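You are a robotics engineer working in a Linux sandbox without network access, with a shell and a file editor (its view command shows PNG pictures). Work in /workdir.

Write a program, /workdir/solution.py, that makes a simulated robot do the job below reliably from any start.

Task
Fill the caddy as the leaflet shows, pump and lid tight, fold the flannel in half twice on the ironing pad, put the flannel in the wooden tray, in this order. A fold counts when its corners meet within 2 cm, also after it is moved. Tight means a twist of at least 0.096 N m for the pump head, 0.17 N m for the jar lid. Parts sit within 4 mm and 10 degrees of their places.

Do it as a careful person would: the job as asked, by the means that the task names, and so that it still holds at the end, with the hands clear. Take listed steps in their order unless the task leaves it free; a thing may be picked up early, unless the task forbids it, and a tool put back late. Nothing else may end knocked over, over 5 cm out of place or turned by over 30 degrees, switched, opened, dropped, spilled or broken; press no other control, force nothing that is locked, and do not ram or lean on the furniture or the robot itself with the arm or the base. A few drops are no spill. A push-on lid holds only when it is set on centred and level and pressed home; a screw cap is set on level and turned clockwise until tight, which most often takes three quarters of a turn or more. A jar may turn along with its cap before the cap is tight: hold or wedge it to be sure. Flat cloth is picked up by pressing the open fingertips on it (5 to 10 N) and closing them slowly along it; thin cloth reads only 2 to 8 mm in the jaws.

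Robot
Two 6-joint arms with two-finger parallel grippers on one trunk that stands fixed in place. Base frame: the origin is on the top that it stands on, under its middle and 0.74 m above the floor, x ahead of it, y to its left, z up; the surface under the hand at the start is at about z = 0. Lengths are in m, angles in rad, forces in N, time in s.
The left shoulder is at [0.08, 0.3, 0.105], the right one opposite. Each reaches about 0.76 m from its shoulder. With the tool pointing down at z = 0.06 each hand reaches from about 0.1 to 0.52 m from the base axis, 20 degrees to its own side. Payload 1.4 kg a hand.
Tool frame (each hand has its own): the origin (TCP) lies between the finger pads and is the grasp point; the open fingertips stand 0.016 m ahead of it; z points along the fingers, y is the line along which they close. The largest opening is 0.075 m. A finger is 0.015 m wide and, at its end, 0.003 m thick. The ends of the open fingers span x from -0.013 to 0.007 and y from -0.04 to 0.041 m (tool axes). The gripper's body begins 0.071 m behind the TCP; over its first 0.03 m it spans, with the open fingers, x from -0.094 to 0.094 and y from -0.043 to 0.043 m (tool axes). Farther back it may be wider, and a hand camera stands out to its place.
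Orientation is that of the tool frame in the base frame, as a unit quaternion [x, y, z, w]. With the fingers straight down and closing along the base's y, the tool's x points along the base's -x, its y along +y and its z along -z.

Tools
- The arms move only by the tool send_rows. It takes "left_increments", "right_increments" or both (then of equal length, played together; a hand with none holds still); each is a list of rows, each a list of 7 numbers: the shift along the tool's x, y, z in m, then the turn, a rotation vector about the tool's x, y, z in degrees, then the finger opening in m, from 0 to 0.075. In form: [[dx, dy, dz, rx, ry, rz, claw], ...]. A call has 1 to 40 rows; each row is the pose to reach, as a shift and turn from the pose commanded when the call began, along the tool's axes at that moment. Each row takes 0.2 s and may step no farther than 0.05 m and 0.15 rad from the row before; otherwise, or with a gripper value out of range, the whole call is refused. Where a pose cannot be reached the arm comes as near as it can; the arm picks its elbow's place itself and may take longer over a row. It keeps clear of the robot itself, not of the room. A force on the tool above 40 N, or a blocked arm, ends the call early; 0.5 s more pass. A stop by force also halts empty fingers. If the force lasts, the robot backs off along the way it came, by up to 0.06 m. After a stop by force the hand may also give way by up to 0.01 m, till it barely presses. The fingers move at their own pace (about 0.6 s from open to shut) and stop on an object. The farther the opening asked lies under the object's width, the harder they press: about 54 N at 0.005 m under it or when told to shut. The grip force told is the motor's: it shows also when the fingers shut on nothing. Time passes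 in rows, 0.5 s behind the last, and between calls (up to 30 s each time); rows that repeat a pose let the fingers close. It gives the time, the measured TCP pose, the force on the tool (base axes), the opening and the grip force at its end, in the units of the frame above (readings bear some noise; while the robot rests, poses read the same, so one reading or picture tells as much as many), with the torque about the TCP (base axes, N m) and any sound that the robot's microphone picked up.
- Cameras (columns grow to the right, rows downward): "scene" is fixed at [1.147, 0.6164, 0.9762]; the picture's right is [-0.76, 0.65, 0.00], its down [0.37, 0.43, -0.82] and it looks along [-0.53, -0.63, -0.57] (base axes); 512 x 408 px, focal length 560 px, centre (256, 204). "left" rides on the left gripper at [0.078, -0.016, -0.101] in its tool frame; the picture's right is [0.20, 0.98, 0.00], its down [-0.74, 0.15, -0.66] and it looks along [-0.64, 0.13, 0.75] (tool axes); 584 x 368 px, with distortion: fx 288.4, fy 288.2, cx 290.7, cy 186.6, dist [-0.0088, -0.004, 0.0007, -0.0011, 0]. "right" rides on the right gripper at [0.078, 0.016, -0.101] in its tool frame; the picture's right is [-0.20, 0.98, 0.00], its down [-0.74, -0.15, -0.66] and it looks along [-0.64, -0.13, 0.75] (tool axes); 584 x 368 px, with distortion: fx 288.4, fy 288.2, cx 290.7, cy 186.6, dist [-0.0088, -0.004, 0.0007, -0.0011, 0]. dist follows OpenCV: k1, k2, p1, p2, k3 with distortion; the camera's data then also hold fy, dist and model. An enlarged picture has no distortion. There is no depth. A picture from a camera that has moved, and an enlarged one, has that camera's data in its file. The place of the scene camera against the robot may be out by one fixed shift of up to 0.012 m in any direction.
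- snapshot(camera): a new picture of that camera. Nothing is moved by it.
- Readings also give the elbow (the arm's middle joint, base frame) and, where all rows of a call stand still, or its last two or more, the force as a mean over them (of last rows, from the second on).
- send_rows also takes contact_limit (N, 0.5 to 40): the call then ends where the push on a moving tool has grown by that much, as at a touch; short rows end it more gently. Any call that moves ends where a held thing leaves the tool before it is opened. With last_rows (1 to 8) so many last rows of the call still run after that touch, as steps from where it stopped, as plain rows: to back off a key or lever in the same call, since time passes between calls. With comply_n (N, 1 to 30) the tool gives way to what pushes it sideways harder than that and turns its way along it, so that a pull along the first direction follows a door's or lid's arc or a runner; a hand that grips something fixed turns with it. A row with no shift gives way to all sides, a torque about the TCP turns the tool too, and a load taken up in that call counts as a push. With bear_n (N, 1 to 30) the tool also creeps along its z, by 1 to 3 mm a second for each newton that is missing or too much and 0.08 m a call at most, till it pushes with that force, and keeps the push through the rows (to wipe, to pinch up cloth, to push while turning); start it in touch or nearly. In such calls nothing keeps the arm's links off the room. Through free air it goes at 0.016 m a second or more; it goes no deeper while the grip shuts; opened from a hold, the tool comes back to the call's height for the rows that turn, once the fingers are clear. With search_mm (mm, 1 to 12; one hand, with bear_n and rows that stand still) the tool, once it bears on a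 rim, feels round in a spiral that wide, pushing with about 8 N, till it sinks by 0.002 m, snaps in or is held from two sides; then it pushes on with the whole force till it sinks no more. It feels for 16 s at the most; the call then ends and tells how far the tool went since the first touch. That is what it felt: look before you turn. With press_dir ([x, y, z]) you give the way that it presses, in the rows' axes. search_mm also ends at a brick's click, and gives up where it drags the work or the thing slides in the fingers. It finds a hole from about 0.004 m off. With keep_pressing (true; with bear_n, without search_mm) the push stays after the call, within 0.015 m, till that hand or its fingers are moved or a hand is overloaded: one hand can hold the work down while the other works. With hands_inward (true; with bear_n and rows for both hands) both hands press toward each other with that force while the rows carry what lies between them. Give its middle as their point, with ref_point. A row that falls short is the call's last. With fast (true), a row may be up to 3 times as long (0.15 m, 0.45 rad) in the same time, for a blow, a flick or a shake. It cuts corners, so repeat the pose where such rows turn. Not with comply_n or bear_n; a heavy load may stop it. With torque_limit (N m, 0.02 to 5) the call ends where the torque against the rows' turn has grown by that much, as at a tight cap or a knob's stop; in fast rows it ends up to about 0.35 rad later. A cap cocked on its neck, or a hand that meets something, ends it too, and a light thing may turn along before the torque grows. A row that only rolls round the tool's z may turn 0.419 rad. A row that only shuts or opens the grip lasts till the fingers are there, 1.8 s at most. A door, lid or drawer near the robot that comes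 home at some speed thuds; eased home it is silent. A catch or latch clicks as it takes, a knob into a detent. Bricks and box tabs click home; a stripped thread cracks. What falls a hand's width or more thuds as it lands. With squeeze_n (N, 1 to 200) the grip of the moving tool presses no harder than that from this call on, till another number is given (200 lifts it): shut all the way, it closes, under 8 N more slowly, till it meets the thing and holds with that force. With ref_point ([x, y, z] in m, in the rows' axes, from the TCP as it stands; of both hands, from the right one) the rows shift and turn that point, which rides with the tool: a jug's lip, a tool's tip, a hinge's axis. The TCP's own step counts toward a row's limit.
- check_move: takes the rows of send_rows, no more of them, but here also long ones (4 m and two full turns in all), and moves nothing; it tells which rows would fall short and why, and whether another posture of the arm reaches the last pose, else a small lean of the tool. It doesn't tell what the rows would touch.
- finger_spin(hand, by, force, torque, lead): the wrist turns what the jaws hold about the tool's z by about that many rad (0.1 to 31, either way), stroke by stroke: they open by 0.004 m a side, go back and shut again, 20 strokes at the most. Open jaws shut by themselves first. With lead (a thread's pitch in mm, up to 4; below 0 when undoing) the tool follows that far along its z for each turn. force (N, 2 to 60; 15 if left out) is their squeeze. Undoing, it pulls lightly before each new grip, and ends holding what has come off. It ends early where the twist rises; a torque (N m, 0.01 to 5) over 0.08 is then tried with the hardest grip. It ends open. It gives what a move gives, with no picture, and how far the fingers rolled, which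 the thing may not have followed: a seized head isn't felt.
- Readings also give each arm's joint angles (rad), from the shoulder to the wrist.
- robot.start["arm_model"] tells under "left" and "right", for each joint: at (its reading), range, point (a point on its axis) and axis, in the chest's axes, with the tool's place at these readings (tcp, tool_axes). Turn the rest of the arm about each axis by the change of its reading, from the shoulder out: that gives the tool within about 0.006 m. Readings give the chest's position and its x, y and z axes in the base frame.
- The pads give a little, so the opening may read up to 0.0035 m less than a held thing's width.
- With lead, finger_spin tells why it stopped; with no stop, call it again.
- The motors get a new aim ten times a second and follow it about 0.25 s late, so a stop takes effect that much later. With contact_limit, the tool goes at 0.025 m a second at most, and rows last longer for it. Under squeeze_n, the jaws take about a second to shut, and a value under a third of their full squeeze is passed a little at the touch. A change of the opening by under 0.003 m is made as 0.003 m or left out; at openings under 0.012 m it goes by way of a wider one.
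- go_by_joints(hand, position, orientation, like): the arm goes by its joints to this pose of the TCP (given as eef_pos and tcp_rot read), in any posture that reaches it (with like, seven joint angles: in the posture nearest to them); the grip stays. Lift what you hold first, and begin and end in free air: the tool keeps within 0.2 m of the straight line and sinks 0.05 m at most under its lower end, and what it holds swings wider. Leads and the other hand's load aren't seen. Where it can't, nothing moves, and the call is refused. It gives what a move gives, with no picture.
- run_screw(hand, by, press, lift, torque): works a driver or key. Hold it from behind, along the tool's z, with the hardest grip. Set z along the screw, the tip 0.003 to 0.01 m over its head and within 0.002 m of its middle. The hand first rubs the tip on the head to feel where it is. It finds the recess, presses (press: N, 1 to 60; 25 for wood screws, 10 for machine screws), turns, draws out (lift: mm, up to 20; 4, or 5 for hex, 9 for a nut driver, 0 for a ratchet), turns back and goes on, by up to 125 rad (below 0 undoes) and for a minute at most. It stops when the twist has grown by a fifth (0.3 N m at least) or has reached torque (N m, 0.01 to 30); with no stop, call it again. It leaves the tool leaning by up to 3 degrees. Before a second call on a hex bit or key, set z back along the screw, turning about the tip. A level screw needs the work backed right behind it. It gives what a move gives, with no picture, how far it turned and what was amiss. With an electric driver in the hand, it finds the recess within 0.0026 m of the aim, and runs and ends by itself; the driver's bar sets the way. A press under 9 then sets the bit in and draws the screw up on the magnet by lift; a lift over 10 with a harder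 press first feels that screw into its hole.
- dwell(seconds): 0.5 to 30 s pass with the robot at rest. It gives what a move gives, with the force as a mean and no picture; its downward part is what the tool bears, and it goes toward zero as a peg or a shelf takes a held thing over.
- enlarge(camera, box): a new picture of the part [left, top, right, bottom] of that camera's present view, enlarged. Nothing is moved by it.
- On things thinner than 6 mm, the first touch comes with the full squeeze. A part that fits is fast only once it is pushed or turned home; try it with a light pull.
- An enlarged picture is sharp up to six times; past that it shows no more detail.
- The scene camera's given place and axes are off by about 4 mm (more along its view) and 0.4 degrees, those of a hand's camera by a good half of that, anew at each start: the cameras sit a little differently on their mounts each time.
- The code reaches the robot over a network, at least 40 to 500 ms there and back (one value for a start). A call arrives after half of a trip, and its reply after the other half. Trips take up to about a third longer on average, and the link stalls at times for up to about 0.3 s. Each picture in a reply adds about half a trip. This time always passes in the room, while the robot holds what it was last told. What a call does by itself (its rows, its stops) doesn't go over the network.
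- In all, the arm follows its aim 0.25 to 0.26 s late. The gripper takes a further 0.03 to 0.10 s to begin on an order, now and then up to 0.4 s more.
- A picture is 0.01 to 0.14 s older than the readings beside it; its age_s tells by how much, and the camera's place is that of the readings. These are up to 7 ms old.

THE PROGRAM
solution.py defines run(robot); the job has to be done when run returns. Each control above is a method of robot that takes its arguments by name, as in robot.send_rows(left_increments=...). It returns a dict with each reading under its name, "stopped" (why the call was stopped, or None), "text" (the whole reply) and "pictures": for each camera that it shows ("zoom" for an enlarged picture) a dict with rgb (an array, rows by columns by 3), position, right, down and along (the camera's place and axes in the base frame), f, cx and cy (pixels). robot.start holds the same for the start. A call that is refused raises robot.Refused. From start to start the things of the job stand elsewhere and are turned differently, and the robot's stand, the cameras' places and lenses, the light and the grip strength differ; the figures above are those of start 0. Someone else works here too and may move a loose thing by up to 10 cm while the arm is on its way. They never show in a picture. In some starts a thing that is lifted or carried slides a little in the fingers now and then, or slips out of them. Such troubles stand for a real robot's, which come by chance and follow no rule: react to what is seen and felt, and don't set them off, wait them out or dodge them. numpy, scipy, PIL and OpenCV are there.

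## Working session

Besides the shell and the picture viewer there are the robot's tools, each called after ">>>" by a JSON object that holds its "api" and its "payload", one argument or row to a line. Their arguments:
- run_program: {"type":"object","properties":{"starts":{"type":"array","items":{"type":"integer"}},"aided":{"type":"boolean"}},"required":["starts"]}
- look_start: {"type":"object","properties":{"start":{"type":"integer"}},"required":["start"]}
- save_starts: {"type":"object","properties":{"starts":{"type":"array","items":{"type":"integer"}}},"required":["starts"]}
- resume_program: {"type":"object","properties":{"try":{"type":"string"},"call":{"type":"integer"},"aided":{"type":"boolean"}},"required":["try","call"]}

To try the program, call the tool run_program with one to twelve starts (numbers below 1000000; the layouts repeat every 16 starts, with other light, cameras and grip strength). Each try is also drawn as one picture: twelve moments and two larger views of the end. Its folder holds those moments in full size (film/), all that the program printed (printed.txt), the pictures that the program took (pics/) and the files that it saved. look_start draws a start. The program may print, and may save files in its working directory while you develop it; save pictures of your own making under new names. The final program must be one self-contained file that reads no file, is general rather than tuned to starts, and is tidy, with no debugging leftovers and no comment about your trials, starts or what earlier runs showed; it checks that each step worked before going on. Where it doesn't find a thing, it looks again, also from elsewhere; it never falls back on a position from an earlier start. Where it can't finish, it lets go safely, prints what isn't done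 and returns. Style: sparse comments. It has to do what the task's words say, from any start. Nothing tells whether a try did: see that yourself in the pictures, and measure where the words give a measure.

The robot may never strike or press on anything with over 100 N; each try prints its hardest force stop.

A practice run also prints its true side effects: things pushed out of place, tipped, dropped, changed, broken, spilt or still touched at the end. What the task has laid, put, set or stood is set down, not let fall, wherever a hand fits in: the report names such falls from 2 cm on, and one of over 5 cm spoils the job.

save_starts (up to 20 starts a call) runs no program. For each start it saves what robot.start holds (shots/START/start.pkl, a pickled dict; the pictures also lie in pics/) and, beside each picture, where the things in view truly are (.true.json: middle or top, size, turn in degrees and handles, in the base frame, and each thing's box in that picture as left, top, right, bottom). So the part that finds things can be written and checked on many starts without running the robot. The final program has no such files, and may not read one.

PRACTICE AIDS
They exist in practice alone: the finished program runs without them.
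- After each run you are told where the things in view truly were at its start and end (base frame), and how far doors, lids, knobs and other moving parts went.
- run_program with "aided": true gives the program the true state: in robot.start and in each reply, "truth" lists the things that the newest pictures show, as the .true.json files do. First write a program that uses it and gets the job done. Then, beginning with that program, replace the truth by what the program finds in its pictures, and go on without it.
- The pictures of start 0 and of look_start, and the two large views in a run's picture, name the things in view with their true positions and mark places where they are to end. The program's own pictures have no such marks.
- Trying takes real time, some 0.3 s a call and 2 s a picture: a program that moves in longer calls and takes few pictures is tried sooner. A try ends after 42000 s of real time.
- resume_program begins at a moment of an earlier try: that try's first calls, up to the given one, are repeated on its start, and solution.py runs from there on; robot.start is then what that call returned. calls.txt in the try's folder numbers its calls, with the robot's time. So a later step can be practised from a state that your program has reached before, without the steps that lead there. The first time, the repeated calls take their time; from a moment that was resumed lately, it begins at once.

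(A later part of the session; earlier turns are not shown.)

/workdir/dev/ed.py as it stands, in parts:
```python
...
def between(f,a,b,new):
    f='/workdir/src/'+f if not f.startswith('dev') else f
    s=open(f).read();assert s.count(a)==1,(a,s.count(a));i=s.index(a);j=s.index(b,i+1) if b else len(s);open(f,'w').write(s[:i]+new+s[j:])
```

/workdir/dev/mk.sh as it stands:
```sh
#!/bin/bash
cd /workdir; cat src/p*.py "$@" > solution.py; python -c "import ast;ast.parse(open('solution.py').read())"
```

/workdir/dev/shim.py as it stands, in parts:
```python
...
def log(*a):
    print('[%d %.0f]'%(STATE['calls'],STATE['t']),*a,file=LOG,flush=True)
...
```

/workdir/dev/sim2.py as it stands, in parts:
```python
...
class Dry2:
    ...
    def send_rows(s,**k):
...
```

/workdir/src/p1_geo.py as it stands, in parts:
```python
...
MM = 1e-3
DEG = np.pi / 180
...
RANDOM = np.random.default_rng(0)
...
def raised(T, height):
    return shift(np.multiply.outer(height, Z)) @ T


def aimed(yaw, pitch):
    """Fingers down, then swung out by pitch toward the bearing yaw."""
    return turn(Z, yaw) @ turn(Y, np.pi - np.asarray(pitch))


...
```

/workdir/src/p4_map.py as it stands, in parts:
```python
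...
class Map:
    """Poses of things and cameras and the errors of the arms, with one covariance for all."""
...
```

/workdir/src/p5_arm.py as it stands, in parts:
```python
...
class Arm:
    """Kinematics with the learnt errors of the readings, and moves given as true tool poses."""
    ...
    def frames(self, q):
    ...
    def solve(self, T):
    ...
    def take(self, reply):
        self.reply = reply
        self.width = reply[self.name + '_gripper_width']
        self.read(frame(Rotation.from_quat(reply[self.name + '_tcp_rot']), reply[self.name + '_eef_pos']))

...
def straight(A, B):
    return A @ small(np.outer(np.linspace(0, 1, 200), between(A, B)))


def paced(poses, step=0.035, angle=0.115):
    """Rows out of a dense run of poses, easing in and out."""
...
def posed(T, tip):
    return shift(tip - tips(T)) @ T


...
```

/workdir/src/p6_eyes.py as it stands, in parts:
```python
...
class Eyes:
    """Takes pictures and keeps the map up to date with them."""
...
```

```bash
cd /workdir && for k in 0 1 2 3 4 5; do echo "== $k"; grep -E "@ TW|@   free|@ LOW" runs/031_start$k/log.txt | cut -c1-260; done
```

```text
== 0
[32 54] @ LOW bottle fun1 off0.0 OK [-0.6 -0.9  1.2] tilt0.3 19s [230,-614]90
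[73 113] @ LOW pump fun1 off0.0 OK [-0.   1.5  5.6] tilt0.5 31s [230,-615]90
[77 123] @ TW pump N4 119/120 sum 119 F [-2.0, 3.5, 7.5] M [0.17, 0.07, 0.05]  pump y-63 t2 z137 | bottle y102 t2 z105 | dyaw 195 [230,-615]90
[81 128] @   free pump y-63 t0 z136 | bottle y102 t0 z104 | dyaw 195 map [-0.3 -0.6  3.6] yaw -62
[93 148] @ TW pump N5 24/25 sum 143 F [-0.5, 2.7, 7.0] M [0.32, -0.02, 0.03]  pump y-87 t0 z136 | bottle y99 t0 z104 | dyaw 174 [230,-615]90
[97 153] @   free pump y-87 t0 z136 | bottle y99 t0 z104 | dyaw 174 map [-1.3 -1.7  2.7] yaw -87
[109 182] @ TW pump N5 144/145 sum 287 F [-1.6, 4.6, 7.6] M [0.27, 0.16, 0.04]  pump y130 t3 z138 | bottle y91 t3 z107 | dyaw 39 [230,-615]90
[113 187] @   free pump y130 t0 z135 | bottle y92 t0 z104 | dyaw 38 map [-0.6  0.5  3. ] yaw 129
[125 206] @ TW pump N10 29/30 sum 316 F [-2.0, 1.8, 10.6] M [0.35, 0.24, 0.04]  pump y101 t2 z136 | bottle y90 t2 z106 | dyaw 11 [230,-615]90
[129 211] @   free pump y101 t0 z135 | bottle y90 t0 z104 | dyaw 11 map [-0.3  0.5  3. ] yaw 103
[141 240] @ TW pump N15 151/150 sum 467 F [-4.7, 4.5, 17.1] M [0.37, 0.1, 0.09]  pump y-45 t21 z141 | bottle y83 t21 z118 | dyaw 232 [239,-635]90
[145 247] @   free pump y-45 t0 z134 | bottle y78 t0 z104 | dyaw 237 map [ -1.9 -10.5  -0.9] yaw -49
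[161 286] @ TW pump N22 64/65 sum 531 F [-1.4, 3.6, 15.9] M [0.27, 0.38, 0.06]  pump y-100 t6 z137 | bottle y82 t6 z109 | dyaw 178 [245,-659]89
[165 291] @   free pump y-92 t0 z133 | bottle y91 t0 z104 | dyaw 177 map [ -2.  -18.6  -1.3] yaw 242
[205 370] @ LOW jar fun1 off0.0 OK [-0.3 -1.8  0.1] tilt0.9 45s [245,-659]89
[247 445] @ LOW lid fun1 off0.0 OK [ 0.1 -0.8  5.5] tilt0.6 43s [245,-658]89
[251 456] @ TW lid N4 109/110 sum 109 F [-0.6, 3.1, 5.6] M [0.18, 0.09, 0.0]  lid y-27 t0 z56 | jar y80 t0 z48 | dyaw 253 [245,-658]89
[255 464] @   free lid y-27 t0 z56 | jar y80 t0 z48 | dyaw 253 map [-2.3 -1.8  4.6] yaw -27
[267 493] @ TW lid N5 114/115 sum 222 F [-1.1, 3.0, 7.1] M [0.19, 0.07, 0.03]  lid y-141 t4 z58 | jar y73 t4 z51 | dyaw 146 [250,-664]87
[271 500] @   free lid y-141 t0 z55 | jar y73 t0 z48 | dyaw 146 map [-2.6 -1.6  5.6] yaw 221
== 1
[41 63] @ LOW bottle fun1 off0.0 OK [-1.   0.1  1. ] tilt0.2 31s [180,-665]90
[72 103] @ LOW pump fun1 off0.0 OK [0.6 0.1 5.4] tilt0.5 14s [180,-665]90
[76 113] @ TW pump N4 134/135 sum 134 F [-1.3, 3.5, 8.4] M [0.31, 0.12, 0.03]  pump y-49 t2 z138 | bottle y112 t2 z106 | dyaw 199 [180,-665]90
[80 117] @   free pump y-49 t0 z136 | bottle y112 t0 z104 | dyaw 199 map [-0.2 -0.9  0.3] yaw -49
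[92 136] @ TW pump N5 49/50 sum 183 F [-0.6, 3.3, 8.9] M [0.37, 0.09, 0.03]  pump y-97 t1 z136 | bottle y112 t1 z105 | dyaw 151 [180,-667]90
[96 140] @   free pump y-97 t0 z136 | bottle y112 t0 z104 | dyaw 151 map [-2.2 -2.8  1.7] yaw 261
[108 165] @ TW pump N5 143/145 sum 325 F [-6.5, 12.1, 3.5] M [-0.09, 0.03, 0.06]  pump y121 t3 z137 | bottle y108 t3 z107 | dyaw 13 [185,-687]90
[112 172] @   free pump y119 t0 z135 | bottle y105 t0 z104 | dyaw 14 map [  8.  -14.    0.8] yaw 114
== 2
[37 61] @ LOW bottle fun1 off0.0 OK [-0.8 -0.9  0.6] tilt0.5 28s [230,-615]90
[73 115] @ LOW pump fun1 off0.0 OK [ 0.3 -0.4  5.3] tilt1.0 23s [230,-615]90
[77 126] @ TW pump N4 134/135 sum 134 F [0.2, -0.5, 9.3] M [0.24, 0.25, 0.05]  pump y-44 t2 z138 | bottle y89 t2 z106 | dyaw 227 [230,-615]90
[81 131] @   free pump y-44 t0 z136 | bottle y89 t0 z104 | dyaw 227 map [ 0.2 -0.9  0.2] yaw -45
[94 156] @ TW pump N5 49/50 sum 183 F [-1.3, 2.7, 6.5] M [0.27, 0.17, 0.04]  pump y-93 t2 z137 | bottle y87 t2 z106 | dyaw 180 [230,-615]90
[98 161] @   free pump y-94 t0 z136 | bottle y87 t0 z104 | dyaw 179 map [-0.3 -1.   0.6] yaw 266
[110 190] @ TW pump N5 149/150 sum 331 F [-3.1, 6.4, 6.5] M [0.16, 0.21, 0.04]  pump y118 t3 z137 | bottle y83 t2 z106 | dyaw 35 [231,-617]90
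[114 194] @   free pump y117 t0 z134 | bottle y82 t0 z104 | dyaw 35 map [ 1.6 -0.9  0.5] yaw 117
[126 222] @ TW pump N10 149/150 sum 481 F [-4.4, 6.0, 11.0] M [0.23, 0.3, 0.1]  pump y-32 t10 z139 | bottle y78 t10 z112 | dyaw 250 [231,-617]90
[130 228] @   free pump y-32 t0 z133 | bottle y78 t0 z104 | dyaw 250 map [11.3  5.7 -2.1] yaw -34
[143 261] @ TW pump N15 102/100 sum 583 F [-2.8, 4.7, 16.0] M [0.28, 0.47, 0.04]  pump y-129 t6 z136 | bottle y72 t6 z109 | dyaw 159 [233,-640]89
[147 269] @   free pump y-110 t0 z133 | bottle y69 t0 z104 | dyaw 181 map [ -1.4 -12.6   1.2] yaw 223
[164 314] @ TW pump N22 125/125 sum 708 F [-3.8, 2.0, 4.8] M [0.21, -0.18, 0.26]  pump y128 t77 z89 | bottle y-35 t77 z87 | dyaw 163 [290,-582]88
[168 321] @   free pump y128 t77 z89 | bottle y-35 t77 z87 | dyaw 163 map [ 6.   6.5 -0.2] yaw 98
[210 418] @ LOW jar fun1 off0.0 OK [ 0.1 -0.5  0.3] tilt0.1 52s [291,-582]91
[249 501] @ LOW lid fun1 off0.0 OK [0.1 0.3 5.4] tilt0.7 44s [291,-582]91
[253 514] @ TW lid N4 99/100 sum 99 F [-1.5, 2.6, 5.4] M [0.08, 0.17, 0.05]  lid y38 t1 z57 | jar y22 t1 z49 | dyaw 16 [294,-584]90
[257 521] @   free lid y38 t0 z56 | jar y22 t0 z48 | dyaw 16 map [ 2.  -0.6  2. ] yaw 58
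[269 555] @ TW lid N5 99/100 sum 198 F [-2.3, 2.9, 6.0] M [0.15, 0.18, 0.09]  lid y-61 t5 z60 | jar y18 t5 z53 | dyaw 281 [296,-587]90
[273 562] @   free lid y-58 t0 z55 | jar y20 t0 z48 | dyaw 282 map [ 1.4 -0.8  1.6] yaw -41
[288 606] @ TW lid N5 99/100 sum 297 F [-1.4, 2.1, 7.7] M [0.22, 0.14, 0.04]  lid y-156 t6 z60 | jar y14 t6 z53 | dyaw 190 [296,-588]90
[292 613] @   free lid y-155 t0 z54 | jar y15 t0 z48 | dyaw 190 map [ 0.3 -2.3  1.9] yaw 219
[304 643] @ TW lid N5 94/95 sum 391 F [-3.8, 2.9, 7.6] M [0.21, 0.17, 0.08]  lid y112 t3 z57 | jar y8 t3 z51 | dyaw 104 [296,-588]90
[308 650] @   free lid y112 t0 z54 | jar y8 t0 z48 | dyaw 104 map [ 0.9 -0.8  1.5] yaw 126
[320 684] @ TW lid N10 94/95 sum 485 F [-1.1, 3.6, 12.4] M [0.14, 0.29, 0.08]  lid y18 t6 z59 | jar y4 t6 z53 | dyaw 14 [305,-600]87
[324 694] @   free lid y20 t0 z53 | jar y5 t0 z48 | dyaw 15 map [14.4  1.   0. ] yaw 31
== 3
[40 57] @ LOW bottle fun1 off0.0 OK [-0.7 -0.1  0. ] tilt0.3 26s [230,-615]90
[76 102] @ LOW pump fun1 off0.0 OK [-0.4 -0.5  5.4] tilt0.5 21s [230,-615]90
[80 113] @ TW pump N4 129/130 sum 129 F [-3.3, 4.9, 5.6] M [0.18, 0.19, 0.03]  pump y-38 t2 z138 | bottle y4 t2 z106 | dyaw 318 [230,-615]90
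[84 116] @   free pump y-38 t0 z136 | bottle y4 t0 z104 | dyaw 318 map [-0.1 -1.6 -0.5] yaw -38
[96 136] @ TW pump N5 44/45 sum 173 F [-2.3, 3.7, 7.0] M [0.23, 0.11, 0.02]  pump y-81 t2 z137 | bottle y3 t2 z106 | dyaw 276 [230,-615]90
[100 140] @   free pump y-81 t0 z136 | bottle y3 t0 z104 | dyaw 276 map [-1.   2.3  0.4] yaw -85
[112 164] @ TW pump N5 144/145 sum 317 F [-3.1, 5.9, 6.4] M [0.15, 0.15, 0.07]  pump y136 t1 z136 | bottle y1 t1 z105 | dyaw 135 [230,-617]90
[116 168] @   free pump y135 t0 z135 | bottle y1 t0 z104 | dyaw 134 map [-0.1 -2.3 -0.2] yaw 130
[128 186] @ TW pump N10 28/30 sum 345 F [-0.8, 3.3, 10.0] M [0.28, 0.11, 0.04]  pump y107 t0 z135 | bottle y1 t0 z104 | dyaw 106 [230,-617]90
[132 189] @   free pump y107 t0 z134 | bottle y1 t0 z104 | dyaw 106 map [-0.9 -1.9  0.4] yaw 103
[144 215] @ TW pump N15 146/145 sum 491 F [-4.6, 4.4, 15.6] M [0.14, 0.0, 0.15]  pump y-39 t20 z141 | bottle y-2 t20 z117 | dyaw 323 [245,-644]91
[148 221] @   free pump y-25 t4 z136 | bottle y12 t4 z107 | dyaw 323 map [15.6 -7.   0.1] yaw -42
[160 255] @ TW pump N22 125/125 sum 617 F [-7.6, 4.2, 12.7] M [0.13, 0.14, 0.12]  pump y163 t6 z137 | bottle y-5 t6 z110 | dyaw 168 [255,-649]90
[164 261] @   free pump y165 t0 z132 | bottle y-5 t0 z104 | dyaw 170 map [-0.3 -4.5 -0.3] yaw 196
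[201 321] @ LOW jar fun1 off0.0 OK [-0.9 -1.   0.1] tilt0.7 26s [255,-649]90
[235 366] @ LOW lid fun1 off0.0 OK [-1.1  0.2  4.2] tilt1.3 22s [255,-650]90
[239 376] @ TW lid N4 118/120 sum 118 F [-3.8, 5.4, 5.3] M [0.11, 0.11, 0.08]  lid y-32 t2 z57 | jar y105 t2 z50 | dyaw 223 [260,-656]89
[243 383] @   free lid y-32 t0 z56 | jar y105 t0 z48 | dyaw 223 map [-0.3  0.4  1.8] yaw -31
[255 409] @ TW lid N5 119/120 sum 237 F [0.2, 3.7, 6.1] M [0.01, 0.15, 0.01]  lid y-150 t6 z61 | jar y96 t6 z54 | dyaw 114 [264,-668]87
[259 417] @   free lid y-150 t0 z55 | jar y97 t0 z48 | dyaw 113 map [6.6 6.3 1.5] yaw 207
[276 462] @ TW lid N5 40/40 sum 277 F [-3.9, 7.4, 5.6] M [0.09, 0.1, 0.12]  lid y170 t1 z55 | jar y92 t1 z49 | dyaw 78 [262,-685]86
[280 471] @   free lid y170 t0 z54 | jar y92 t0 z48 | dyaw 78 map [-2.5 -2.9  0.7] yaw 166
[294 506] @ TW lid N5 24/25 sum 301 F [-4.5, 5.6, 5.8] M [-0.05, 0.13, 0.18]  lid y146 t10 z64 | jar y71 t10 z57 | dyaw 75 [269,-693]82
[298 515] @   free lid y148 t0 z54 | jar y75 t0 z48 | dyaw 73 map [ 0.1 -5.   1.9] yaw 141
[315 556] @ TW lid N10 23/25 sum 324 F [-2.1, 2.1, 10.9] M [0.0, 0.33, 0.1]  lid y126 t3 z58 | jar y72 t3 z51 | dyaw 54 [270,-694]82
[319 562] @   free lid y126 t0 z54 | jar y72 t0 z48 | dyaw 54 map [ 4.2 17.6  2.3] yaw 118
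[333 594] @ TW lid N15 49/50 sum 373 F [-2.4, 6.6, 13.1] M [0.41, 0.28, 0.15]  lid y76 t5 z59 | jar y70 t5 z53 | dyaw 6 [274,-725]81
[337 601] @   free lid y74 t0 z54 | jar y70 t0 z48 | dyaw 4 map [-3.5 -4.1  0.3] yaw 69
[364 658] @ TW lid N20 49/50 sum 422 F [-4.4, 8.6, 15.2] M [0.18, 0.35, 0.09]  lid y28 t2 z56 | jar y72 t2 z50 | dyaw 316 [281,-751]83
[368 664] @   free lid y29 t0 z53 | jar y73 t0 z48 | dyaw 316 map [-7.1 -5.9  0.4] yaw 15
== 4
[37 68] @ LOW jar fun1 off0.0 OK [ 0.8  0.4 -0.1] tilt0.5 26s [230,-615]90
[81 142] @ LOW lid fun1 off0.0 OK [ 0.4 -0.1  6.1] tilt0.5 44s [230,-616]90
[85 155] @ TW lid N4 179/180 sum 179 F [-2.5, 5.4, 4.5] M [-0.13, -0.04, 0.06]  lid y-29 t0 z55 | jar y-46 t0 z48 | dyaw 17 [230,-616]90
[89 160] @   free lid y-29 t0 z55 | jar y-46 t0 z48 | dyaw 17 map [0.7 1.8 3.6] yaw -21
== 5
[43 81] @ LOW jar fun1 off0.0 OK [-0.7  0.9 -0.4] tilt1.2 38s [230,-615]90
[84 148] @ LOW lid fun1 off0.0 OK [ 0.3 -0.2  5.5] tilt1.0 41s [230,-616]90
[88 159] @ TW lid N4 124/125 sum 124 F [-1.3, 3.1, 4.5] M [0.1, 0.1, 0.05]  lid y69 t2 z57 | jar y-147 t2 z50 | dyaw 216 [235,-626]90
[92 167] @   free lid y69 t0 z56 | jar y-147 t0 z48 | dyaw 216 map [2.1 0.6 3.9] yaw 61
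```

```bash
cd /workdir && cat src/p2_shapes.py | sed -n 1,253p
```

```text
# ---------------------------------------------------------------- shapes (mm)
# An edge point is a place, a tangent and the radius by which the edge is rounded.

def line(a, b, radius=0, step=2.5):
    a, b = np.array(a, float), np.array(b, float)
    n = int(np.clip(norm(b - a) / step, 3, 50))
    t = (np.arange(n)[:, None] + 0.5) / n
    return np.c_[a + (b - a) * t, np.tile(unit(b - a), (n, 1)), np.full(n, radius)]


def loop(corners, radius=0):
    return np.vstack([line(corners[i - 1], corners[i], radius) for i in range(len(corners))])


def rect(x, y0, y1, z, radius=0):
    return loop([(-x, y0, z), (x, y0, z), (x, y1, z), (-x, y1, z)], radius)


def square(half, z, cut, radius=0):
    sides = [line((half, cut - half, z), (half, half - cut, z), radius, 6)]
    for _ in range(3):
        sides.append(sides[-1][:, [1, 0, 2, 4, 3, 5, 6]] * [-1, 1, 1, -1, 1, 1, 1])
    return np.vstack(sides)


def ring(r, z, y=0, radius=0):
    a = np.linspace(0, 2 * np.pi, max(16, int(r * 2.5)), endpoint=False)
    c, s, one = np.cos(a), np.sin(a), np.ones_like(a)
    return np.c_[r * c, y + r * s, z * one, -s, c, 0 * one, radius * one]


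def wall(r, z0, z1):
    return line((0, 0, z0), (0, 0, z1), r)


def posts(x, y, z0, z1, radius=0):
    return np.vstack([line((a, b, z0), (a, b, z1), radius) for a in (-x, x) for b in (-y, y)])


def cylinder(r, z0, z1, y=0, radius=0):
    def distance(P):
        a = np.hypot(P[..., 0], P[..., 1] - y) - r + radius
        b = abs(P[..., 2] - (z0 + z1) / 2) - (z1 - z0) / 2 + radius
        return np.hypot(np.maximum(a, 0), np.maximum(b, 0)) + np.minimum(np.maximum(a, b), 0) - radius
    return distance


def box(x, y0, y1, z0, z1, radius=0, ahead=0):
    middle = np.array([ahead, (y0 + y1) / 2, (z0 + z1) / 2])
    half = np.array([x, (y1 - y0) / 2, (z1 - z0) / 2]) - radius

    def distance(P):
        q = abs(P - middle) - half
        return norm(np.maximum(q, 0), axis=-1) + np.minimum(q.max(-1), 0) - radius
    return distance


def convex(corners):
    faces = ConvexHull(corners).equations
    return lambda P: (P @ faces[:, :3].T + faces[:, 3]).max(-1)


# The flannel's corners, counter-clockwise from far right, and how far out its wavy sides lie between them.
CORNERS = np.array([(148.5, -143.5, 0), (144, 138, 0), (-140, 138.5, 0), (-135.5, -143.5, 0)])
STATIONS = np.arange(-120, 121, 30)
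HEMS = 139.4 + np.array([(5.7, 0.2, -2.3, -1.5, -0.6, -1.5, -2.1, 0.3, 2.9), (-2, -2.9, -1, 2, 3.9, 3.7, 1.6, -0.9, -1.6),
                         (-0.1, -1.6, -0.2, 3.6, 6.3, 4.7, 0.7, -1.9, -3.1), (2.4, -1.1, -2.6, -1.5, 0.3, 1.2, 0.6, 0.1, 1.6)])


def selvedge(z):
    sides = [[CORNERS[k], *carry(turn(Z, k * np.pi / 2), np.c_[hem, STATIONS, 0 * hem])] for k, hem in enumerate(HEMS)]
    return loop(np.vstack(sides) + z * Z)[::2]


def flat_cloth(P):
    x, y, z = np.moveaxis(P, -1, 0)
    sides = [out - np.interp(along, STATIONS, hem) for out, along, hem in zip((x, y, -x, -y), (y, -x, -y, x), HEMS)]
    return np.max(sides + [abs(z - 25.3) - 2], 0)


class Shape:
    """A thing's solid, its edges, its colour and the turn after which it looks the same."""

    def __init__(self, edges, solids=(), holes=(), colour=(0, 0, 0), patches=None, period=0, rough=0.2):
        self.solids, self.holes, self.period, self.rough = solids, holes, period * DEG, rough * MM
        edges = np.vstack(edges)
        edges = np.vstack([edges, edges[edges[:, 6] > 0] * [1, 1, 1, 1, 1, 1, -1]])
        self.points, self.tangents, self.radii = edges[:, :3] * MM, edges[:, 3:6], edges[:, 6] * MM
        self.middle = (self.points.min(0) + self.points.max(0)) / 2
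        self.size = (norm(self.points - self.middle, axis=1) + abs(self.radii)).max() + 2 * MM
        self.colour = np.log(np.array(colour) + 40.0)
        patches = self.middle + 0.6 * (self.points - self.middle) if patches is None else patches[:, :3] * MM
        self.patches = patches[np.linspace(0, len(patches) - 1, 18).astype(int)]
        self.facings = {}

    @cached_property
    def skin(self):
        eyes = 9 * np.vstack([turn(Z, np.arange(6) * np.pi / 6)[:, 0, :3] + 0.01 * Z, Z + 0.01 * X])
        P = self.outline(eyes).reshape(-1, 3) / MM
        P = P[np.unique(np.round(P / 4), axis=0, return_index=True)[1]]
        P = skin(P[ConvexHull(P, qhull_options='QJ').vertices], 10)
        return P[np.unique(np.round(P / (6 * MM)), axis=0, return_index=True)[1]]

    def distance(self, P, hollow=True):
        d = np.min([solid(P / MM) for solid in self.solids], 0)
        for hole in self.holes if hollow else ():
            d = np.maximum(d, -hole(P / MM))
        return d * MM

    def outline(self, eye, index=slice(None)):
        """The edge points as seen from eye: rounded edges show where the sight line grazes them."""
        P, T, r = self.points[index], self.tangents[index], self.radii[index, None]
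        sight = eye[..., None, :] - P
        sight = sight - T * (sight * T).sum(-1, keepdims=True)
        k = np.minimum(abs(r) / np.maximum(norm(sight, axis=-1, keepdims=True), 1e-6), 1)
        sight = unit(sight)
        return P + r * np.sqrt(1 - k * k) * np.cross(T, sight) + abs(r) * k * sight

    def hides(self, P, eye):
        hidden = np.zeros(len(P), bool)
        if not self.solids:
            return hidden
        sight = unit(eye - P)
        along = ((self.middle - P) * sight).sum(1)
        chord = self.size ** 2 - ((self.middle - P) ** 2).sum(1) + along ** 2
        live = np.flatnonzero((chord > 0) & (along > -self.size))
        t = np.maximum(along[live] - np.sqrt(chord[live]), 0.5 * MM)
        end = along[live] + np.sqrt(chord[live])
        while len(live):
            d = self.distance(P[live] + sight[live] * t[:, None]) + 0.3 * MM
            hidden[live[d < 0]] = True
            t = t + np.maximum(d, 0.8 * MM)
            on = (d >= 0) & (t < end)
            live, t, end = live[on], t[on], end[on]
        return hidden

    def facing(self, eyes):
        """For each eye, roughly which edge points the thing itself doesn't hide."""
        sight = unit(eyes - self.middle)
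        bins = np.round(np.c_[np.arctan2(sight[:, 1], sight[:, 0]), np.arcsin(sight[:, 2])] / 0.3).astype(int)
        keys, which = np.unique(bins @ [1, 100], return_index=True, return_inverse=True)[1:]
        for a, e in bins[keys].tolist():
            if (a, e) not in self.facings:
                eye = self.middle + (turn(Z, 0.3 * a) @ turn(Y, -0.3 * e))[:3, 0]
                self.facings[a, e] = ~self.hides(self.outline(eye), eye)
        return np.array([self.facings[a, e] for a, e in bins[keys].tolist()])[which]


WELLS = (-102, -36, 30)
SLATS = np.linspace(-34.5, 26.5, 6)
BOARD = [(94, -210, 2), (94, 210, 2), (-64, 210, 265), (-64, -210, 265)]
SHAPES = {
    'caddy': Shape(
        [rect(48, -138, 66, 18), rect(48, -138, 138, 0.3), line((-48, 66, 13), (-48, 138, 13)),
         line((48, 66, 13), (48, 138, 13)), line((-48, 138, 13), (48, 138, 13)), rect(40.5, 73, 130.5, 13),
         rect(40.5, 73, 130.5, 6)] + [ring(26.1, z, y) for y in WELLS for z in (18, 6)],
        [box(48, -138, 66, 0, 18), box(48, 0, 138, 0, 13)],
        [cylinder(26.1, 6, 30, y) for y in WELLS] + [box(40.5, 73, 130.5, 6, 30)],
        (207, 171, 106), rect(37, -130, 125, 14), 360),
    'bottle': Shape(
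        [wall(25, 3, 69), ring(23, 2, radius=2), ring(9, 69, radius=16), wall(11.5, 86, 97),
         ring(11.5, 86), ring(11.5, 98), ring(8, 98)],
        [cylinder(25, 0, 50, radius=2), cylinder(25, 20, 85, radius=16), cylinder(11.5, 60, 98)],
        [cylinder(8, 10, 110)], (66, 110, 84)),
    'jar': Shape(
        [wall(25, 3, 31), ring(23, 2, radius=2), ring(25, 32), wall(23.3, 33, 41), ring(23.3, 42), ring(20.5, 42)],
        [cylinder(25, 0, 32, radius=1), cylinder(23.3, 10, 42)], [cylinder(20.5, 40, 50)], (230, 225, 210)),
    'lid': Shape(
        [wall(26, 1, 13), ring(26, 0), ring(24.5, 12.5, radius=1.5), ring(25.2, 14)],
        [cylinder(26, 0, 14, radius=1)], [cylinder(23.6, -5, 11)], (58, 56, 55)),
    'holder': Shape(
        [wall(25, 3, 26), ring(23, 2, radius=2), ring(25, 27), ring(22.3, 33), ring(20, 33), ring(20, 26)],
        [cylinder(25, 0, 27, radius=1), cylinder(22.3, 10, 33)], [cylinder(20, 26, 50)], (178, 104, 74)),
    'tealight': Shape(
        [wall(19, 1, 15), ring(19, 0), ring(18.5, 15.2)], [cylinder(19, 0, 15.2)], [], (205, 79, 70), ring(11, 15)),
    'shade': Shape(
        [wall(25.5, 1, 54), ring(25.5, 0), ring(25.5, 55), ring(23.3, 55)],
        [cylinder(25.5, 0, 55)], [cylinder(23.3, -5, 60)], (145, 117, 78), np.vstack([ring(23, 12), ring(23, 40)])),
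    'dish': Shape(
        [rect(27.5, -39.5, 39.5, 16), rect(27.5, -39.5, 39.5, 0), posts(27.5, 39.5, 1, 15),
         rect(23.5, -35.5, 35.5, 16), rect(23.5, -35.5, 35.5, 10.5)],
        [box(27.5, -39.5, 39.5, 0, 16)], [box(23.5, -35.5, 35.5, 10.5, 30)], (100, 98, 96), period=180),
    'rest': Shape(
        [rect(22.5, y, y + 8, 16) for y in SLATS] + [posts(22.5, 34.5, 1, 15)]
        + [line((x, -34.5, 0), (x, 34.5, 0)) for x in (-22.5, 22.5)],
        [box(22.5, -34.5, 34.5, 0, 11)] + [box(22.5, y, y + 8, 5, 16) for y in SLATS], [], (105, 68, 48), period=180),
    'soap': Shape(
        [rect(15, -26.5, 26.5, 6, 6), rect(15, -26.5, 26.5, 15, 6), posts(15, 26.5, 6, 15, 6)],
        [box(21, -32.5, 32.5, 0, 21, 6)], [], (248, 235, 160), period=180),
    'block': Shape(
        [rect(26, -26, 26, 54), rect(26, -26, 26, 0), posts(26, 26, 1, 53)],
        [box(26, -26, 26, 0, 54)], [cylinder(4.5, 5, 60)], (140, 103, 61), rect(17, -17, 17, 25), 90),
    'pump': Shape(
        [wall(15.3, 1, 15), ring(15.3, 0), ring(14.6, 17), wall(3.8, 18, 30), wall(9, 30, 39), ring(9, 40),
         ring(9, 30), wall(2.5, -47, -1), line((10, 0, 35.5), (28, 0, 35.5), 3.2, 1)],
        [cylinder(15.3, 0, 17), cylinder(3.8, 0, 35), cylinder(2.5, -47, 0), cylinder(9, 30, 40),
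         box(14.3, -3.2, 3.2, 32.3, 38.7, 2.9, 14.3)], [cylinder(12, -1, 12)], (115, 108, 102), wall(1, 3, 38), 360),
    'pad': Shape(
        [square(164, 0, 10), square(164.5, 6, 10), square(163.3, 20, 10)],
        [box(164.4, -164.4, 164.4, 0, 6), box(163.3, -163.3, 163.3, 0, 20), box(160, -160, 160, 0, 22)], [],
        (211, 201, 185), square(154, 22, 0), 90, 0.8),
    'flannel': Shape([selvedge(23.5), selvedge(27.3)], [flat_cloth], [], (163, 120, 178), square(125, 27, 0), 360, 0.8),
    'tray': Shape(
        [square(106.5, 0.3, 14), square(107.3, 26, 14), square(102, 26, 14)],
        [box(107, -107, 107, 0, 26)], [box(102, -102, 102, 5, 50)], (151, 102, 58), square(80, 8, 0), 90, 0.8),
    'leaflet': Shape(
        [loop(BOARD)], [convex(BOARD + [(-96, -210, 0), (-96, 210, 0)])], [], (223, 215, 204),
        loop([(90, -202, 9), (90, 202, 9), (-60, 202, 258), (-60, -202, 258)]), 360, 3),
}

# The hand, in its tool frame; a finger is given from its inner face outward.
FINGER_EDGES = Shape([line((4.4, 0.3, 16.2), (5.15, 2.7, 16), step=0.6),
                      line((5.15, 2.7, 16), (5.35, 7.5, -11.5)), line((5.35, 7.5, -11.5), (5.5, 23.6, -50.2)),
                      line((-6.2, 0.1, 15.2), (-24.75, 0.45, -5.5)), line((-24.75, 0.45, -5.5), (-50, 2.4, -33.3))])
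FINGER = [
    [(5, 0, 16), (5, 3, 16), (-7, 0, 16), (-7, 3, 16), (6, 0, -11), (6, 7.5, -11), (-30, 0, -11), (-30, 7, -11)],
    [(6, 0, -11), (6, 7.5, -11), (-30, 0, -11), (-30, 7, -11), (6, 0, -50), (6, 24, -50), (-68, 2, -51),
     (-68, 22, -51)],
    [(x, y, z) for x, inner in ((7, 0), (-70, 2), (-94, 8)) for y in (inner, 25) for z in (-53, -80)]]
PALM = [(x, y, z) for x in (7, -94) for y in (-43, 43) for z in (-70, -101)]


def drum(a, b, r):
    a, b = np.array(a, float), np.array(b, float)
    u = unit(np.cross(b - a, X if abs(unit(b - a)[0]) < 0.9 else Y))
    angles = np.arange(8)[:, None] * np.pi / 4
    rim = 1.04 * r * (np.cos(angles) * u + np.sin(angles) * np.cross(unit(b - a), u))
    return np.vstack([a + rim, b + rim])


def hand_pieces(side):
    lens = [(x, 16 * side + y, z) for x, z in ((68, -111), (86, -92), (104, -111), (86, -131)) for y in (-15, 15)]
    return [PALM, lens, drum((-44, 0, -90), (-44, 0, -200), 32), drum((-20, 8 * side, -120), (80, 16 * side, -120), 13)]


# The links, each with the joint whose frame it rides on.
LINKS = [(0, drum((0, 0, -105), (0, 0, 40), 50)), (1, drum((0, 0, 0), (0, 0, 290), 42)),
         (2, drum((30, 0, -10), (-80, 0, 20), 45)), (2, drum((-58, 0, 15), (3, 0, 285), 40)),
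         (3, drum((0, 0, 0), (-70, 0, 74), 35)), (3, drum((-100, 0, 74), (0, 0, 74), 33))]


def skin(corners, step):
    """Points spread over the surface of a convex piece."""
    corners = np.array(corners, float)
    points = []
    for face in corners[ConvexHull(corners).simplices]:
        n = int(np.ceil(2 * norm(face - np.roll(face, 1, 0), axis=1).max() / step))
        points += [np.array([i, j, n - i - j]) @ face / n for i in range(n + 1) for j in range(n + 1 - i)]
    points = np.array(points)
    first = np.unique(np.round(points / step), axis=0, return_index=True)[1]
    return np.vstack([corners, points[first]]) * MM
```

View /workdir/start0/pics/000_scene.png

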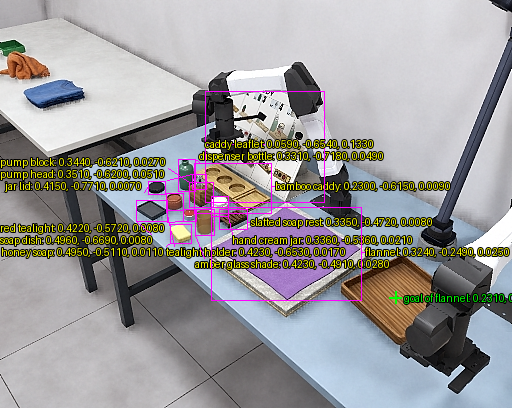

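```bash
cd /workdir && cat src/p1_geo.py && sed -n 1,40p src/p6_eyes.py && cat dev/shim.py
```

```text
"""Fill the guest caddy, fold the flannel twice and lay it in the wooden tray.

Edge models of the things are fitted to the scene and hand pictures in one filter, which also
learns how far the arms' readings are off. Every move is planned against that map.
"""
from collections import namedtuple
from functools import cached_property

import cv2
import numpy as np
from numpy.linalg import inv, norm
from scipy.sparse.csgraph import dijkstra
from scipy.spatial import ConvexHull
from scipy.spatial.transform import Rotation

MM = 1e-3
DEG = np.pi / 180
X, Y, Z = np.eye(3)
RANDOM = np.random.default_rng(0)


class Trouble(Exception):
    """A step did not work out."""


# ---------------------------------------------------------------- poses

def unit(v):
    return v / np.maximum(norm(v, axis=-1, keepdims=True), 1e-12)


def wrap(angle, period=2 * np.pi):
    return (angle + period / 2) % period - period / 2


def small(twist):
    """Pose from a shift and a rotation vector."""
    twist = np.asarray(twist, float)
    rows = twist.reshape(-1, 6)
    T = np.tile(np.eye(4), (len(rows), 1, 1))
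    T[:, :3, :3] = Rotation.from_rotvec(rows[:, 3:]).as_matrix()
    T[:, :3, 3] = rows[:, :3]
    return T.reshape(*twist.shape[:-1], 4, 4)


def shift(p):
    p = np.asarray(p, float)
    T = np.tile(np.eye(4), (*p.shape[:-1], 1, 1))
    T[..., :3, 3] = p
    return T


def turn(axis, angle):
    return small(np.multiply.outer(angle, np.r_[0, 0, 0, axis]))


def frame(rotation, p):
    T = shift(p)
    T[:3, :3] = rotation.as_matrix()
    return T


def between(A, B):
    """The twist, in A's axes, that takes A to B."""
    D = inv(A) @ B
    turned = Rotation.from_matrix(D[..., :3, :3].reshape(-1, 3, 3)).as_rotvec()
    return np.concatenate([D[..., :3, 3], turned.reshape(*D.shape[:-2], 3)], -1)


def carry(T, points):
    return points @ np.swapaxes(T[..., :3, :3], -1, -2) + T[..., None, :3, 3]


def adjoint(T):
    R = T[:3, :3]
    return np.block([[R, np.cross(T[:3, 3], R.T).T], [np.zeros((3, 3)), R]])


def place_of(T):
    return T[..., :3, 3]


def yaw_of(T):
    return np.arctan2(T[..., 1, 0] - T[..., 0, 1], T[..., 0, 0] + T[..., 1, 1])


def tilt_of(T):
    return np.arccos(np.clip(T[..., 2, 2], -1, 1))


def upright(T):
    return shift(place_of(T)) @ turn(Z, yaw_of(T))


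def raised(T, height):
    return shift(np.multiply.outer(height, Z)) @ T


def aimed(yaw, pitch):
    """Fingers down, then swung out by pitch toward the bearing yaw."""
    return turn(Z, yaw) @ turn(Y, np.pi - np.asarray(pitch))


def spread(shift_sd, turn_sd):
    return np.diag(np.r_[np.broadcast_to(shift_sd, 3) * MM, np.broadcast_to(turn_sd, 3) * DEG] ** 2)


# ---------------------------------------------------------------- looking

# In the leaflet's order; mm. A part sinks into its base by depth, the last stretch (rim) as a close fit of that
# radius, which is negative where it goes over its base. The fingertips hold it at grip over its foot.
Part = namedtuple('Part', 'base seat depth rim radius grip widths squeeze')
PARTS = {
    'bottle': Part('caddy', (0, WELLS[0], 6), 12, 12, 25, 40, [50], 40),
    'pump': Part('bottle', (0, 0, 87), 58, 11, -12, 4, [30.6], 35),
    'jar': Part('caddy', (0, WELLS[1], 6), 12, 12, 25, 16, [50], 40),
    'lid': Part('jar', (0, 0, 32), 10, 10, -24, 3.5, [52], 40),
    'holder': Part('caddy', (0, WELLS[2], 6), 12, 12, 25, 15.5, [50], 35),
    'dish': Part('caddy', (0, 101.7, 6), 7, 7, 47, 8.5, [55], 35),
    'rest': Part('dish', (0, 0, 10.5), 5.5, 5.5, 40, 7.5, [45], 25),
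    'tealight': Part('holder', (0, 0, 26), 7, 7, 19, 8, [38], 12),
    'soap': Part('rest', (0, 0, 16), 0, 0, 0, 4, [42, 65], 15),
    'shade': Part('holder', (0, 0, 27), 14, 6, -23, 26, [51], 20)}
LOOSE = ['bottle', 'lid', 'dish', 'rest', 'holder', 'tealight', 'jar', 'soap', 'block', 'shade']
NOZZLE = np.flatnonzero(np.isclose(abs(SHAPES['pump'].radii), 3.2 * MM))
SURE = 0.55


def seat_of(name):
    """The part's place in its base's frame."""
    return shift(np.array(PARTS[name].seat) * MM) @ turn(Z, 90 * DEG * (name == 'dish'))


class Eyes:
    """Takes pictures and keeps the map up to date with them."""

    def __init__(self, robot, world):
        self.robot, self.world, self.leaflet_seen = robot, world, False
        self.whole = View(robot.start['pictures']['scene'], 'scene')
        world.set('scene', self.whole.T, spread(8, 0.4))

    def zoom(self, points):
        self.whole.T = self.world['scene']
        uv = self.whole.project(np.array(points))
        half = max((np.ptp(uv, axis=0) / self.whole.size).max(), 1 / 6) * self.whole.size / 2
        half = np.minimum(half, self.whole.size / 2)
        middle = np.clip((uv.min(0) + uv.max(0)) / 2, half, self.whole.size - half)

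# ======== dev shim
import os, sys, time, pickle, traceback
LOG=open('log.txt','w');STATE=dict(calls=0,truth={},t=0,pic=0)
def log(*a):
    print('[%d %.0f]'%(STATE['calls'],STATE['t']),*a,file=LOG,flush=True)
class Spy:
    def __init__(s,robot): s.r=robot;s.start=robot.start;s.Refused=robot.Refused;s.note(robot.start)
    def note(s,r):
        if r.get('truth'):
            for t in r['truth']: STATE['truth'][t['name']]=t
        STATE['t']=r.get('time',STATE['t'])
    def __getattr__(s,n):
        f=getattr(s.r,n)
        def g(**k):
            r=f(**k);STATE['calls']+=1;s.note(r)
            for c,p in (r.get('pictures') or {}).items(): p['file']=os.path.abspath('pics/%03d_%s.png'%(STATE['calls'],c));p['call']=STATE['calls']
            if n not in('snapshot','enlarge'):
                hs=[h for h in('left','right') if h+'_increments' in k] or [k.get('hand','right')]
                rows=k.get(hs[0]+'_increments',[])
                extra=[l for l in r['text'].split('\n') if not l.startswith(('left_','right_','time','chest','right joints allow','left joints allow'))]
                log('  ',n,len(rows),{a:(np.round(b,2).tolist() if isinstance(b,list) else b) for a,b in k.items() if 'incr' not in a},
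                    *['%s p%s F%s M%s w%.1f g%.0f'%(h[0],(np.array(r[h+'_eef_pos'])*1000).round(1),np.array(r[h+'_wrist_force']),np.array(r[h+'_torque']),r[h+'_gripper_width']*1000,r[h+'_gripper_force']) for h in hs],r['stopped'] or '',' | '.join(extra)[:400])
            return r
        return g
def errors(w):
    out=[]
    for t in STATE['truth'].values():
        n=NAMES.get(t['name'],'pump' if t['name']=='pump head' else None)
        if n in w.things and n not in('leaflet','pad','tray'):
            h={'pump':0}.get(n,t['size'][2]/2);c=carry(w[n],h*Z[None])[0];e=(c-t['centre'])*1000
            if n=='pump': e[2]=(w[n][2,3]+0.040-t['foot_top_z'][1])*1000;e[:2]=0
            if norm(e)>2.5: out.append('%s%s'%(n,e.round(0).astype(int)))
    return ' '.join(out)
_vinit=View.__init__
def vinit(s,p,c): _vinit(s,p,c);s.picture=p
View.__init__=vinit
def ckpt(eyes,tag=''):
    pickle.dump(dict(state_of(eyes),whole=eyes.whole.picture,S=STATE),open('ckpt%d.pkl'%STATE['calls'],'wb'));log('CKPT',STATE['calls'],tag)
def resume(robot,path):
    d=pickle.load(open(path,'rb'));STATE.update(d['S'])
    return rebuild(d,robot,d['whole'])
def tr(*names):
    return ' '.join('%s%s y%.0f t%.0f'%(n.split()[-1],(np.array(t['centre'])*1000).round().astype(int),t['yaw'],t['tilt']) for n,t in STATE['truth'].items() if any(k in n for k in names))
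_look=Eyes.look
def look(self,views):
    pickle.dump(dict(state=state_of(self),truth=STATE['truth'],views=[(v.camera,{k:x for k,x in v.picture.items() if k!='rgb'}) for v in views]),open('look%03d.pkl'%(STATE['pic']+1),'wb'))
    t0=time.process_time();m=_look(self,views);w=self.world
    held=[a.held for a in w.arms.values() if a.held]
    STATE['pic']+=1
    log('look#%d'%STATE['pic'],'cpu %.1f'%(time.process_time()-t0),'MOVED %s'%list(m) if m else '',' || '.join(' '.join('%s%.0f'%(n[:3],10*a.mean()) for n,a in v.match.items()) for v in views),'ERR',errors(w))
    cv2.imwrite('look%03d.jpg'%STATE['pic'],sheet([draw(w,v,1.3) for v in views[:2]],2),[cv2.IMWRITE_JPEG_QUALITY,85])
    return m
Eyes.look=look
def traced(cls,*names):
    for n in names:
        def mk(n,f):
            def g(self,*a,**k):
                t0=time.process_time();log('>',n,*[x for x in a if isinstance(x,(str,float,int))]);r=f(self,*a,**k)
                show=lambda x:('Grip(m%.1f pitch%.0f yaw%.0f side%d way%s)'%(x.merit*1000,x.pitch/DEG,np.degrees(np.arctan2(-x.tool[0,1],x.tool[1,1])),x.side,x.way.round(1)) if isinstance(x,Grip) else ' '.join(map(show,x)) if isinstance(x,tuple) else str(place_of(x)) if isinstance(x,np.ndarray) and x.shape==(4,4) else str(x))
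                log('<',n,show(r),'cpu %.1f'%(time.process_time()-t0))
                if n in('survey','install','bring'): ckpt(self.eyes,n)
                return r
            return g
        if hasattr(cls,n): setattr(cls,n,mk(n,getattr(cls,n)))
traced(Caddy,'survey','plan','grasp','sweep','bring','release','install')

_run=run
def run(robot):
    try: globals().get('experiment',_run)(Spy(robot))
    except Exception:
        log(traceback.format_exc());print(traceback.format_exc()[-600:])
```

```bash
cd /workdir && ls runs/031_start0 | grep -v look | head -30; sed -n 70,82p runs/031_start0/calls.txt | cut -c1-300; grep -n -B6 -A3 "@ TW pump N15" runs/031_start0/log.txt | cut -c1-330; ls dev; ls runs | sed 's/_start.*//' | uniq -c | tr '\n' ' '
```

```text
calls.txt
ckpt113.pkl
ckpt129.pkl
ckpt145.pkl
ckpt165.pkl
ckpt205.pkl
ckpt209.pkl
ckpt247.pkl
ckpt255.pkl
ckpt271.pkl
ckpt32.pkl
ckpt36.pkl
ckpt6.pkl
ckpt73.pkl
ckpt81.pkl
ckpt97.pkl
film
film.png
log.txt
pics
printed.txt
solution.py
70 111.6 s send_rows
71 112.8 s send_rows
72 113.0 s enlarge
73 113.5 s snapshot
74 120.4 s send_rows
75 123.0 s send_rows
76 123.3 s enlarge
77 123.7 s snapshot
78 126.4 s send_rows
79 128.2 s send_rows
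80 128.4 s enlarge
81 128.9 s snapshot
82 131.4 s send_rows
164-[136 225]    send_rows 8 {} r p[ 214.7 -727.9  115. ] F[-0.2 -2.3  0.8] M[ 0.03  0.05 -0.02] w69.8 g0  
165-[137 228]    send_rows 2 {'squeeze_n': 35} r p[ 215.8 -727.6  116.8] F[-0.5  2.1  0.7] M[-0.04 -0.03  0.04] w29.9 g31  
166-[137 228] < grasp True cpu 0.8
167-[138 237]    send_rows 35 {'bear_n': 15, 'press_dir': [0.47, 0.06, 0.88], 'torque_limit': 0.3} r p[ 205.2 -750.4  115. ] F[-4.7  4.5 17.1] M[0.37 0.1  0.09] w30.2 g31  
168-[139 240]    send_rows 9 {'bear_n': 1, 'press_dir': [0.68, -0.19, 0.71]} r p[ 204.8 -751.7  116.2] F[-2.7  1.1  9.2] M[0.02 0.22 0.05] w29.9 g31  
169-[141 240] look#35 cpu 3.3  cad6 lea0 bot2 pum3 || cad2 lea9 bot2 ERR bottle[ 0 32 -7] jar[-5  8  0] holder[-5  7 -1] tealight[-5  7  0] shade[-5  6 -1] dish[-4  7  0] rest[-5  7  0] soap[-4  7  0] pump[ 0  0 -7] lid[-5  6  0] caddy[-14  27   0] block[-5  6  0]
170:[141 240] @ TW pump N15 151/150 sum 467 F [-4.7, 4.5, 17.1] M [0.37, 0.1, 0.09]  pump y-45 t21 z141 | bottle y83 t21 z118 | dyaw 232 [239,-635]90
171-[141 240] > release pump bottle
172-[142 245]    send_rows 2 {} r p[ 220.3 -739.5   81.2] F[-1.4  0.1  1.5] M[-0.02  0.12 -0.01] w69.8 g0  
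173-[143 247]    send_rows 5 {} r p[ 223.3 -734.6  114.1] F[-0.7 -0.9  0.9] M[0.05 0.   0.02] w69.8 g0  
a.png
all_right.png
all_scene.png
b.png
base0.py
c.png
c1.py
c10.py
c11.py
c2.py
c3.py
c4.py
c5.py
c6.py
c7.py
c8.py
c9.py
cam3.npy
ck.py
devutil.py
e1.py
e2.py
e3.py
e4.py
e5.py
ed.py
fit_0.pkl
fit_2.pkl
fit_3.pkl
fit_8.pkl
fit_9.pkl
g2.py
g3.py
g4.py
grid.py
h1.py
k1.py
kin.py
last.sh
lib.py
m1.py
m2.py
m3.py
m4.py
m5.py
m6.py
m7.py
m8.py
meas.py
mk.sh
o1.txt
o2.txt
plot.py
r1.py
r2.py
res.sh
s.jpg
sh.py
sheet.py
shim.py
sim.py
sim2.py
sub.py
t.png
t1.py
t2.py
t3.py
t4.py
t5.py
t6.py
t7.py
t8.py
t9.py
v.png
v1.png
vis0.py
x1.py
x2.py
x3.py
x4.py
x5.py
x6.py
x7.py
x8.py
x9.py
xa.py
xb.py
xc.py
xd.py
xe.py
xf.py
xg.py
xr.py
      1 002       1 003       1 004       4 005       1 006      10 007       1 008       2 009       1 010       1 011       1 012       1 013       4 014       6 015       6 016      12 017      12 018      12 019      12 020       1 021       1 022      12 023       8 024      12 025      12 026      12 027      12 028      12 029      10 030      12 031 
```

```bash
cd /workdir && cat > dev/xh.py <<'EOF'

def experiment(robot):
    world=Map();eyes=Eyes(robot,world);R,L=Arm(robot,'right',world),Arm(robot,'left',world)
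    rec=[];cum=[R.reading.copy()]
    def raw(path,tag,**o):
        steps=between(cum[0],np.array(path));rows=np.c_[steps[:,:3],steps[:,3:]/DEG,np.full(len(steps),R.claw)].tolist()
        r=robot.send_rows(right_increments=rows,**o);cum[0]=np.array(path)[-1];R.take(r)
        rec.append(dict(tag=tag,cmd=cum[0],read=R.reading,qc=R.solve(cum[0]),q=R.q,frames=R.frames(R.q),F=r['right_wrist_force'],M=r['right_torque'],mean=r.get('right_mean force'),stopped=r['stopped'],text=r['text']))
        pickle.dump(rec,open('rec.pkl','wb'))
    T=STATE['truth']['bamboo caddy'];c=np.array(T['centre']);c[2]=0
    R.claw=0.0
    raw([cum[0]]*3,'start')
    for pitch,yaw in((30,-80),(10,-50)):
        P=posed(aimed(yaw*DEG,pitch*DEG),c+[0,0.1,0.06])
        raw(paced(straight(cum[0],P)),'go')
        q0=R.solve(P)
        for k in range(25):
            raw([R.frames(q0+RANDOM.normal(size=6)*[.01,.01,.01,.02,.02,.02])[-1]]*3,'wiggle')
        raw([P]*2,'back')
        for z in list(range(20,70,6))+[70,70,75,80,80,85,90,90,80,70,60,50,0]:
            raw(list(paced(straight(cum[0],raised(P,-z*MM)),0.01))+[raised(P,-z*MM)]*2,'down%d'%z)
            if rec[-1]['stopped']: cum[0]=R.reading
    log('@ DONE')
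EOF
dev/mk.sh dev/devutil.py dev/shim.py dev/xe.py dev/xh.py; cat dev/xe.py | head -30
```

```text
SHOTS=[]
def I(x): return str((np.array(x)*1000).round().astype(int).tolist()).replace(' ','')
def variant():
    C=np.array([[324,-249],[297,-300],[319,-263],[293,-262],[310,-254],[309,-246],[305,-259],[294,-261],[331,-259],[312,-304],[322,-287],[331,-239],[309,-305],[327,-246],[329,-242],[299,-311]])
    return int(norm(C-np.array(STATE['truth']['flannel']['centre'][:2])*1000,axis=1).argmin())
def keep(rgb,tag):
    im=cv2.resize(rgb[:,:,::-1],(358,286),interpolation=cv2.INTER_AREA);cv2.putText(im,tag,(3,14),0,0.5,(0,0,255),1);SHOTS.append(im)
    cv2.imwrite('shots.jpg',sheet(SHOTS,4))
def tcorners(): return np.array(STATE['truth']['flannel']['own_corners']) if 'flannel' in STATE['truth'] else np.zeros((4,3))
def cshot(F,tag,view=None):
    view=view or F.eyes.around(F.world['pad'],.17,.1);keep(view.rgb,tag);c=tcorners();B=np.array(F.axes);log('#',tag,I(c))
    pickle.dump(dict(state=state_of(F.eyes),picture=view.picture,corners=c,tag=tag),open('shot%03d.pkl'%STATE['calls'],'wb'))
    if tag=='first_fold': log('@ F1',I([B@(c[3]-c[0]),B@(c[2]-c[1])]))
    if tag in('second_fold','to_tray'): log('@',tag[:3].upper(),I([B@(c[i]-c.mean(0))*[1,-1] for i in(2,1,0,3)]),'**%.0f**'%(1000*norm(c[:,None,:2]-c[:,:2],axis=-1).max()))
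_outline=Flannel.outline
def outline(self,*names):
    _z=self.eyes.zoom;got=[];self.eyes.zoom=lambda p:got.append(_z(p)) or got[0]
    try: return _outline(self,*names)
    finally:
        del self.eyes.zoom
        if len(names)==1: cshot(self,STATE.pop('stage','held'),got[0]);ckpt(self.eyes)
Flannel.outline=outline
def staged(n):
    f=getattr(Flannel,n)
    def g(self,*a):
        log('>',n,*[I(x) for x in a[1:]]);f(self,*a);STATE['stage']=n
    setattr(Flannel,n,g)
for n in('first_fold','second_fold','to_tray'): staged(n)
_pinch=Flannel.pinch
def pinch(self,arm,T,*a):
```

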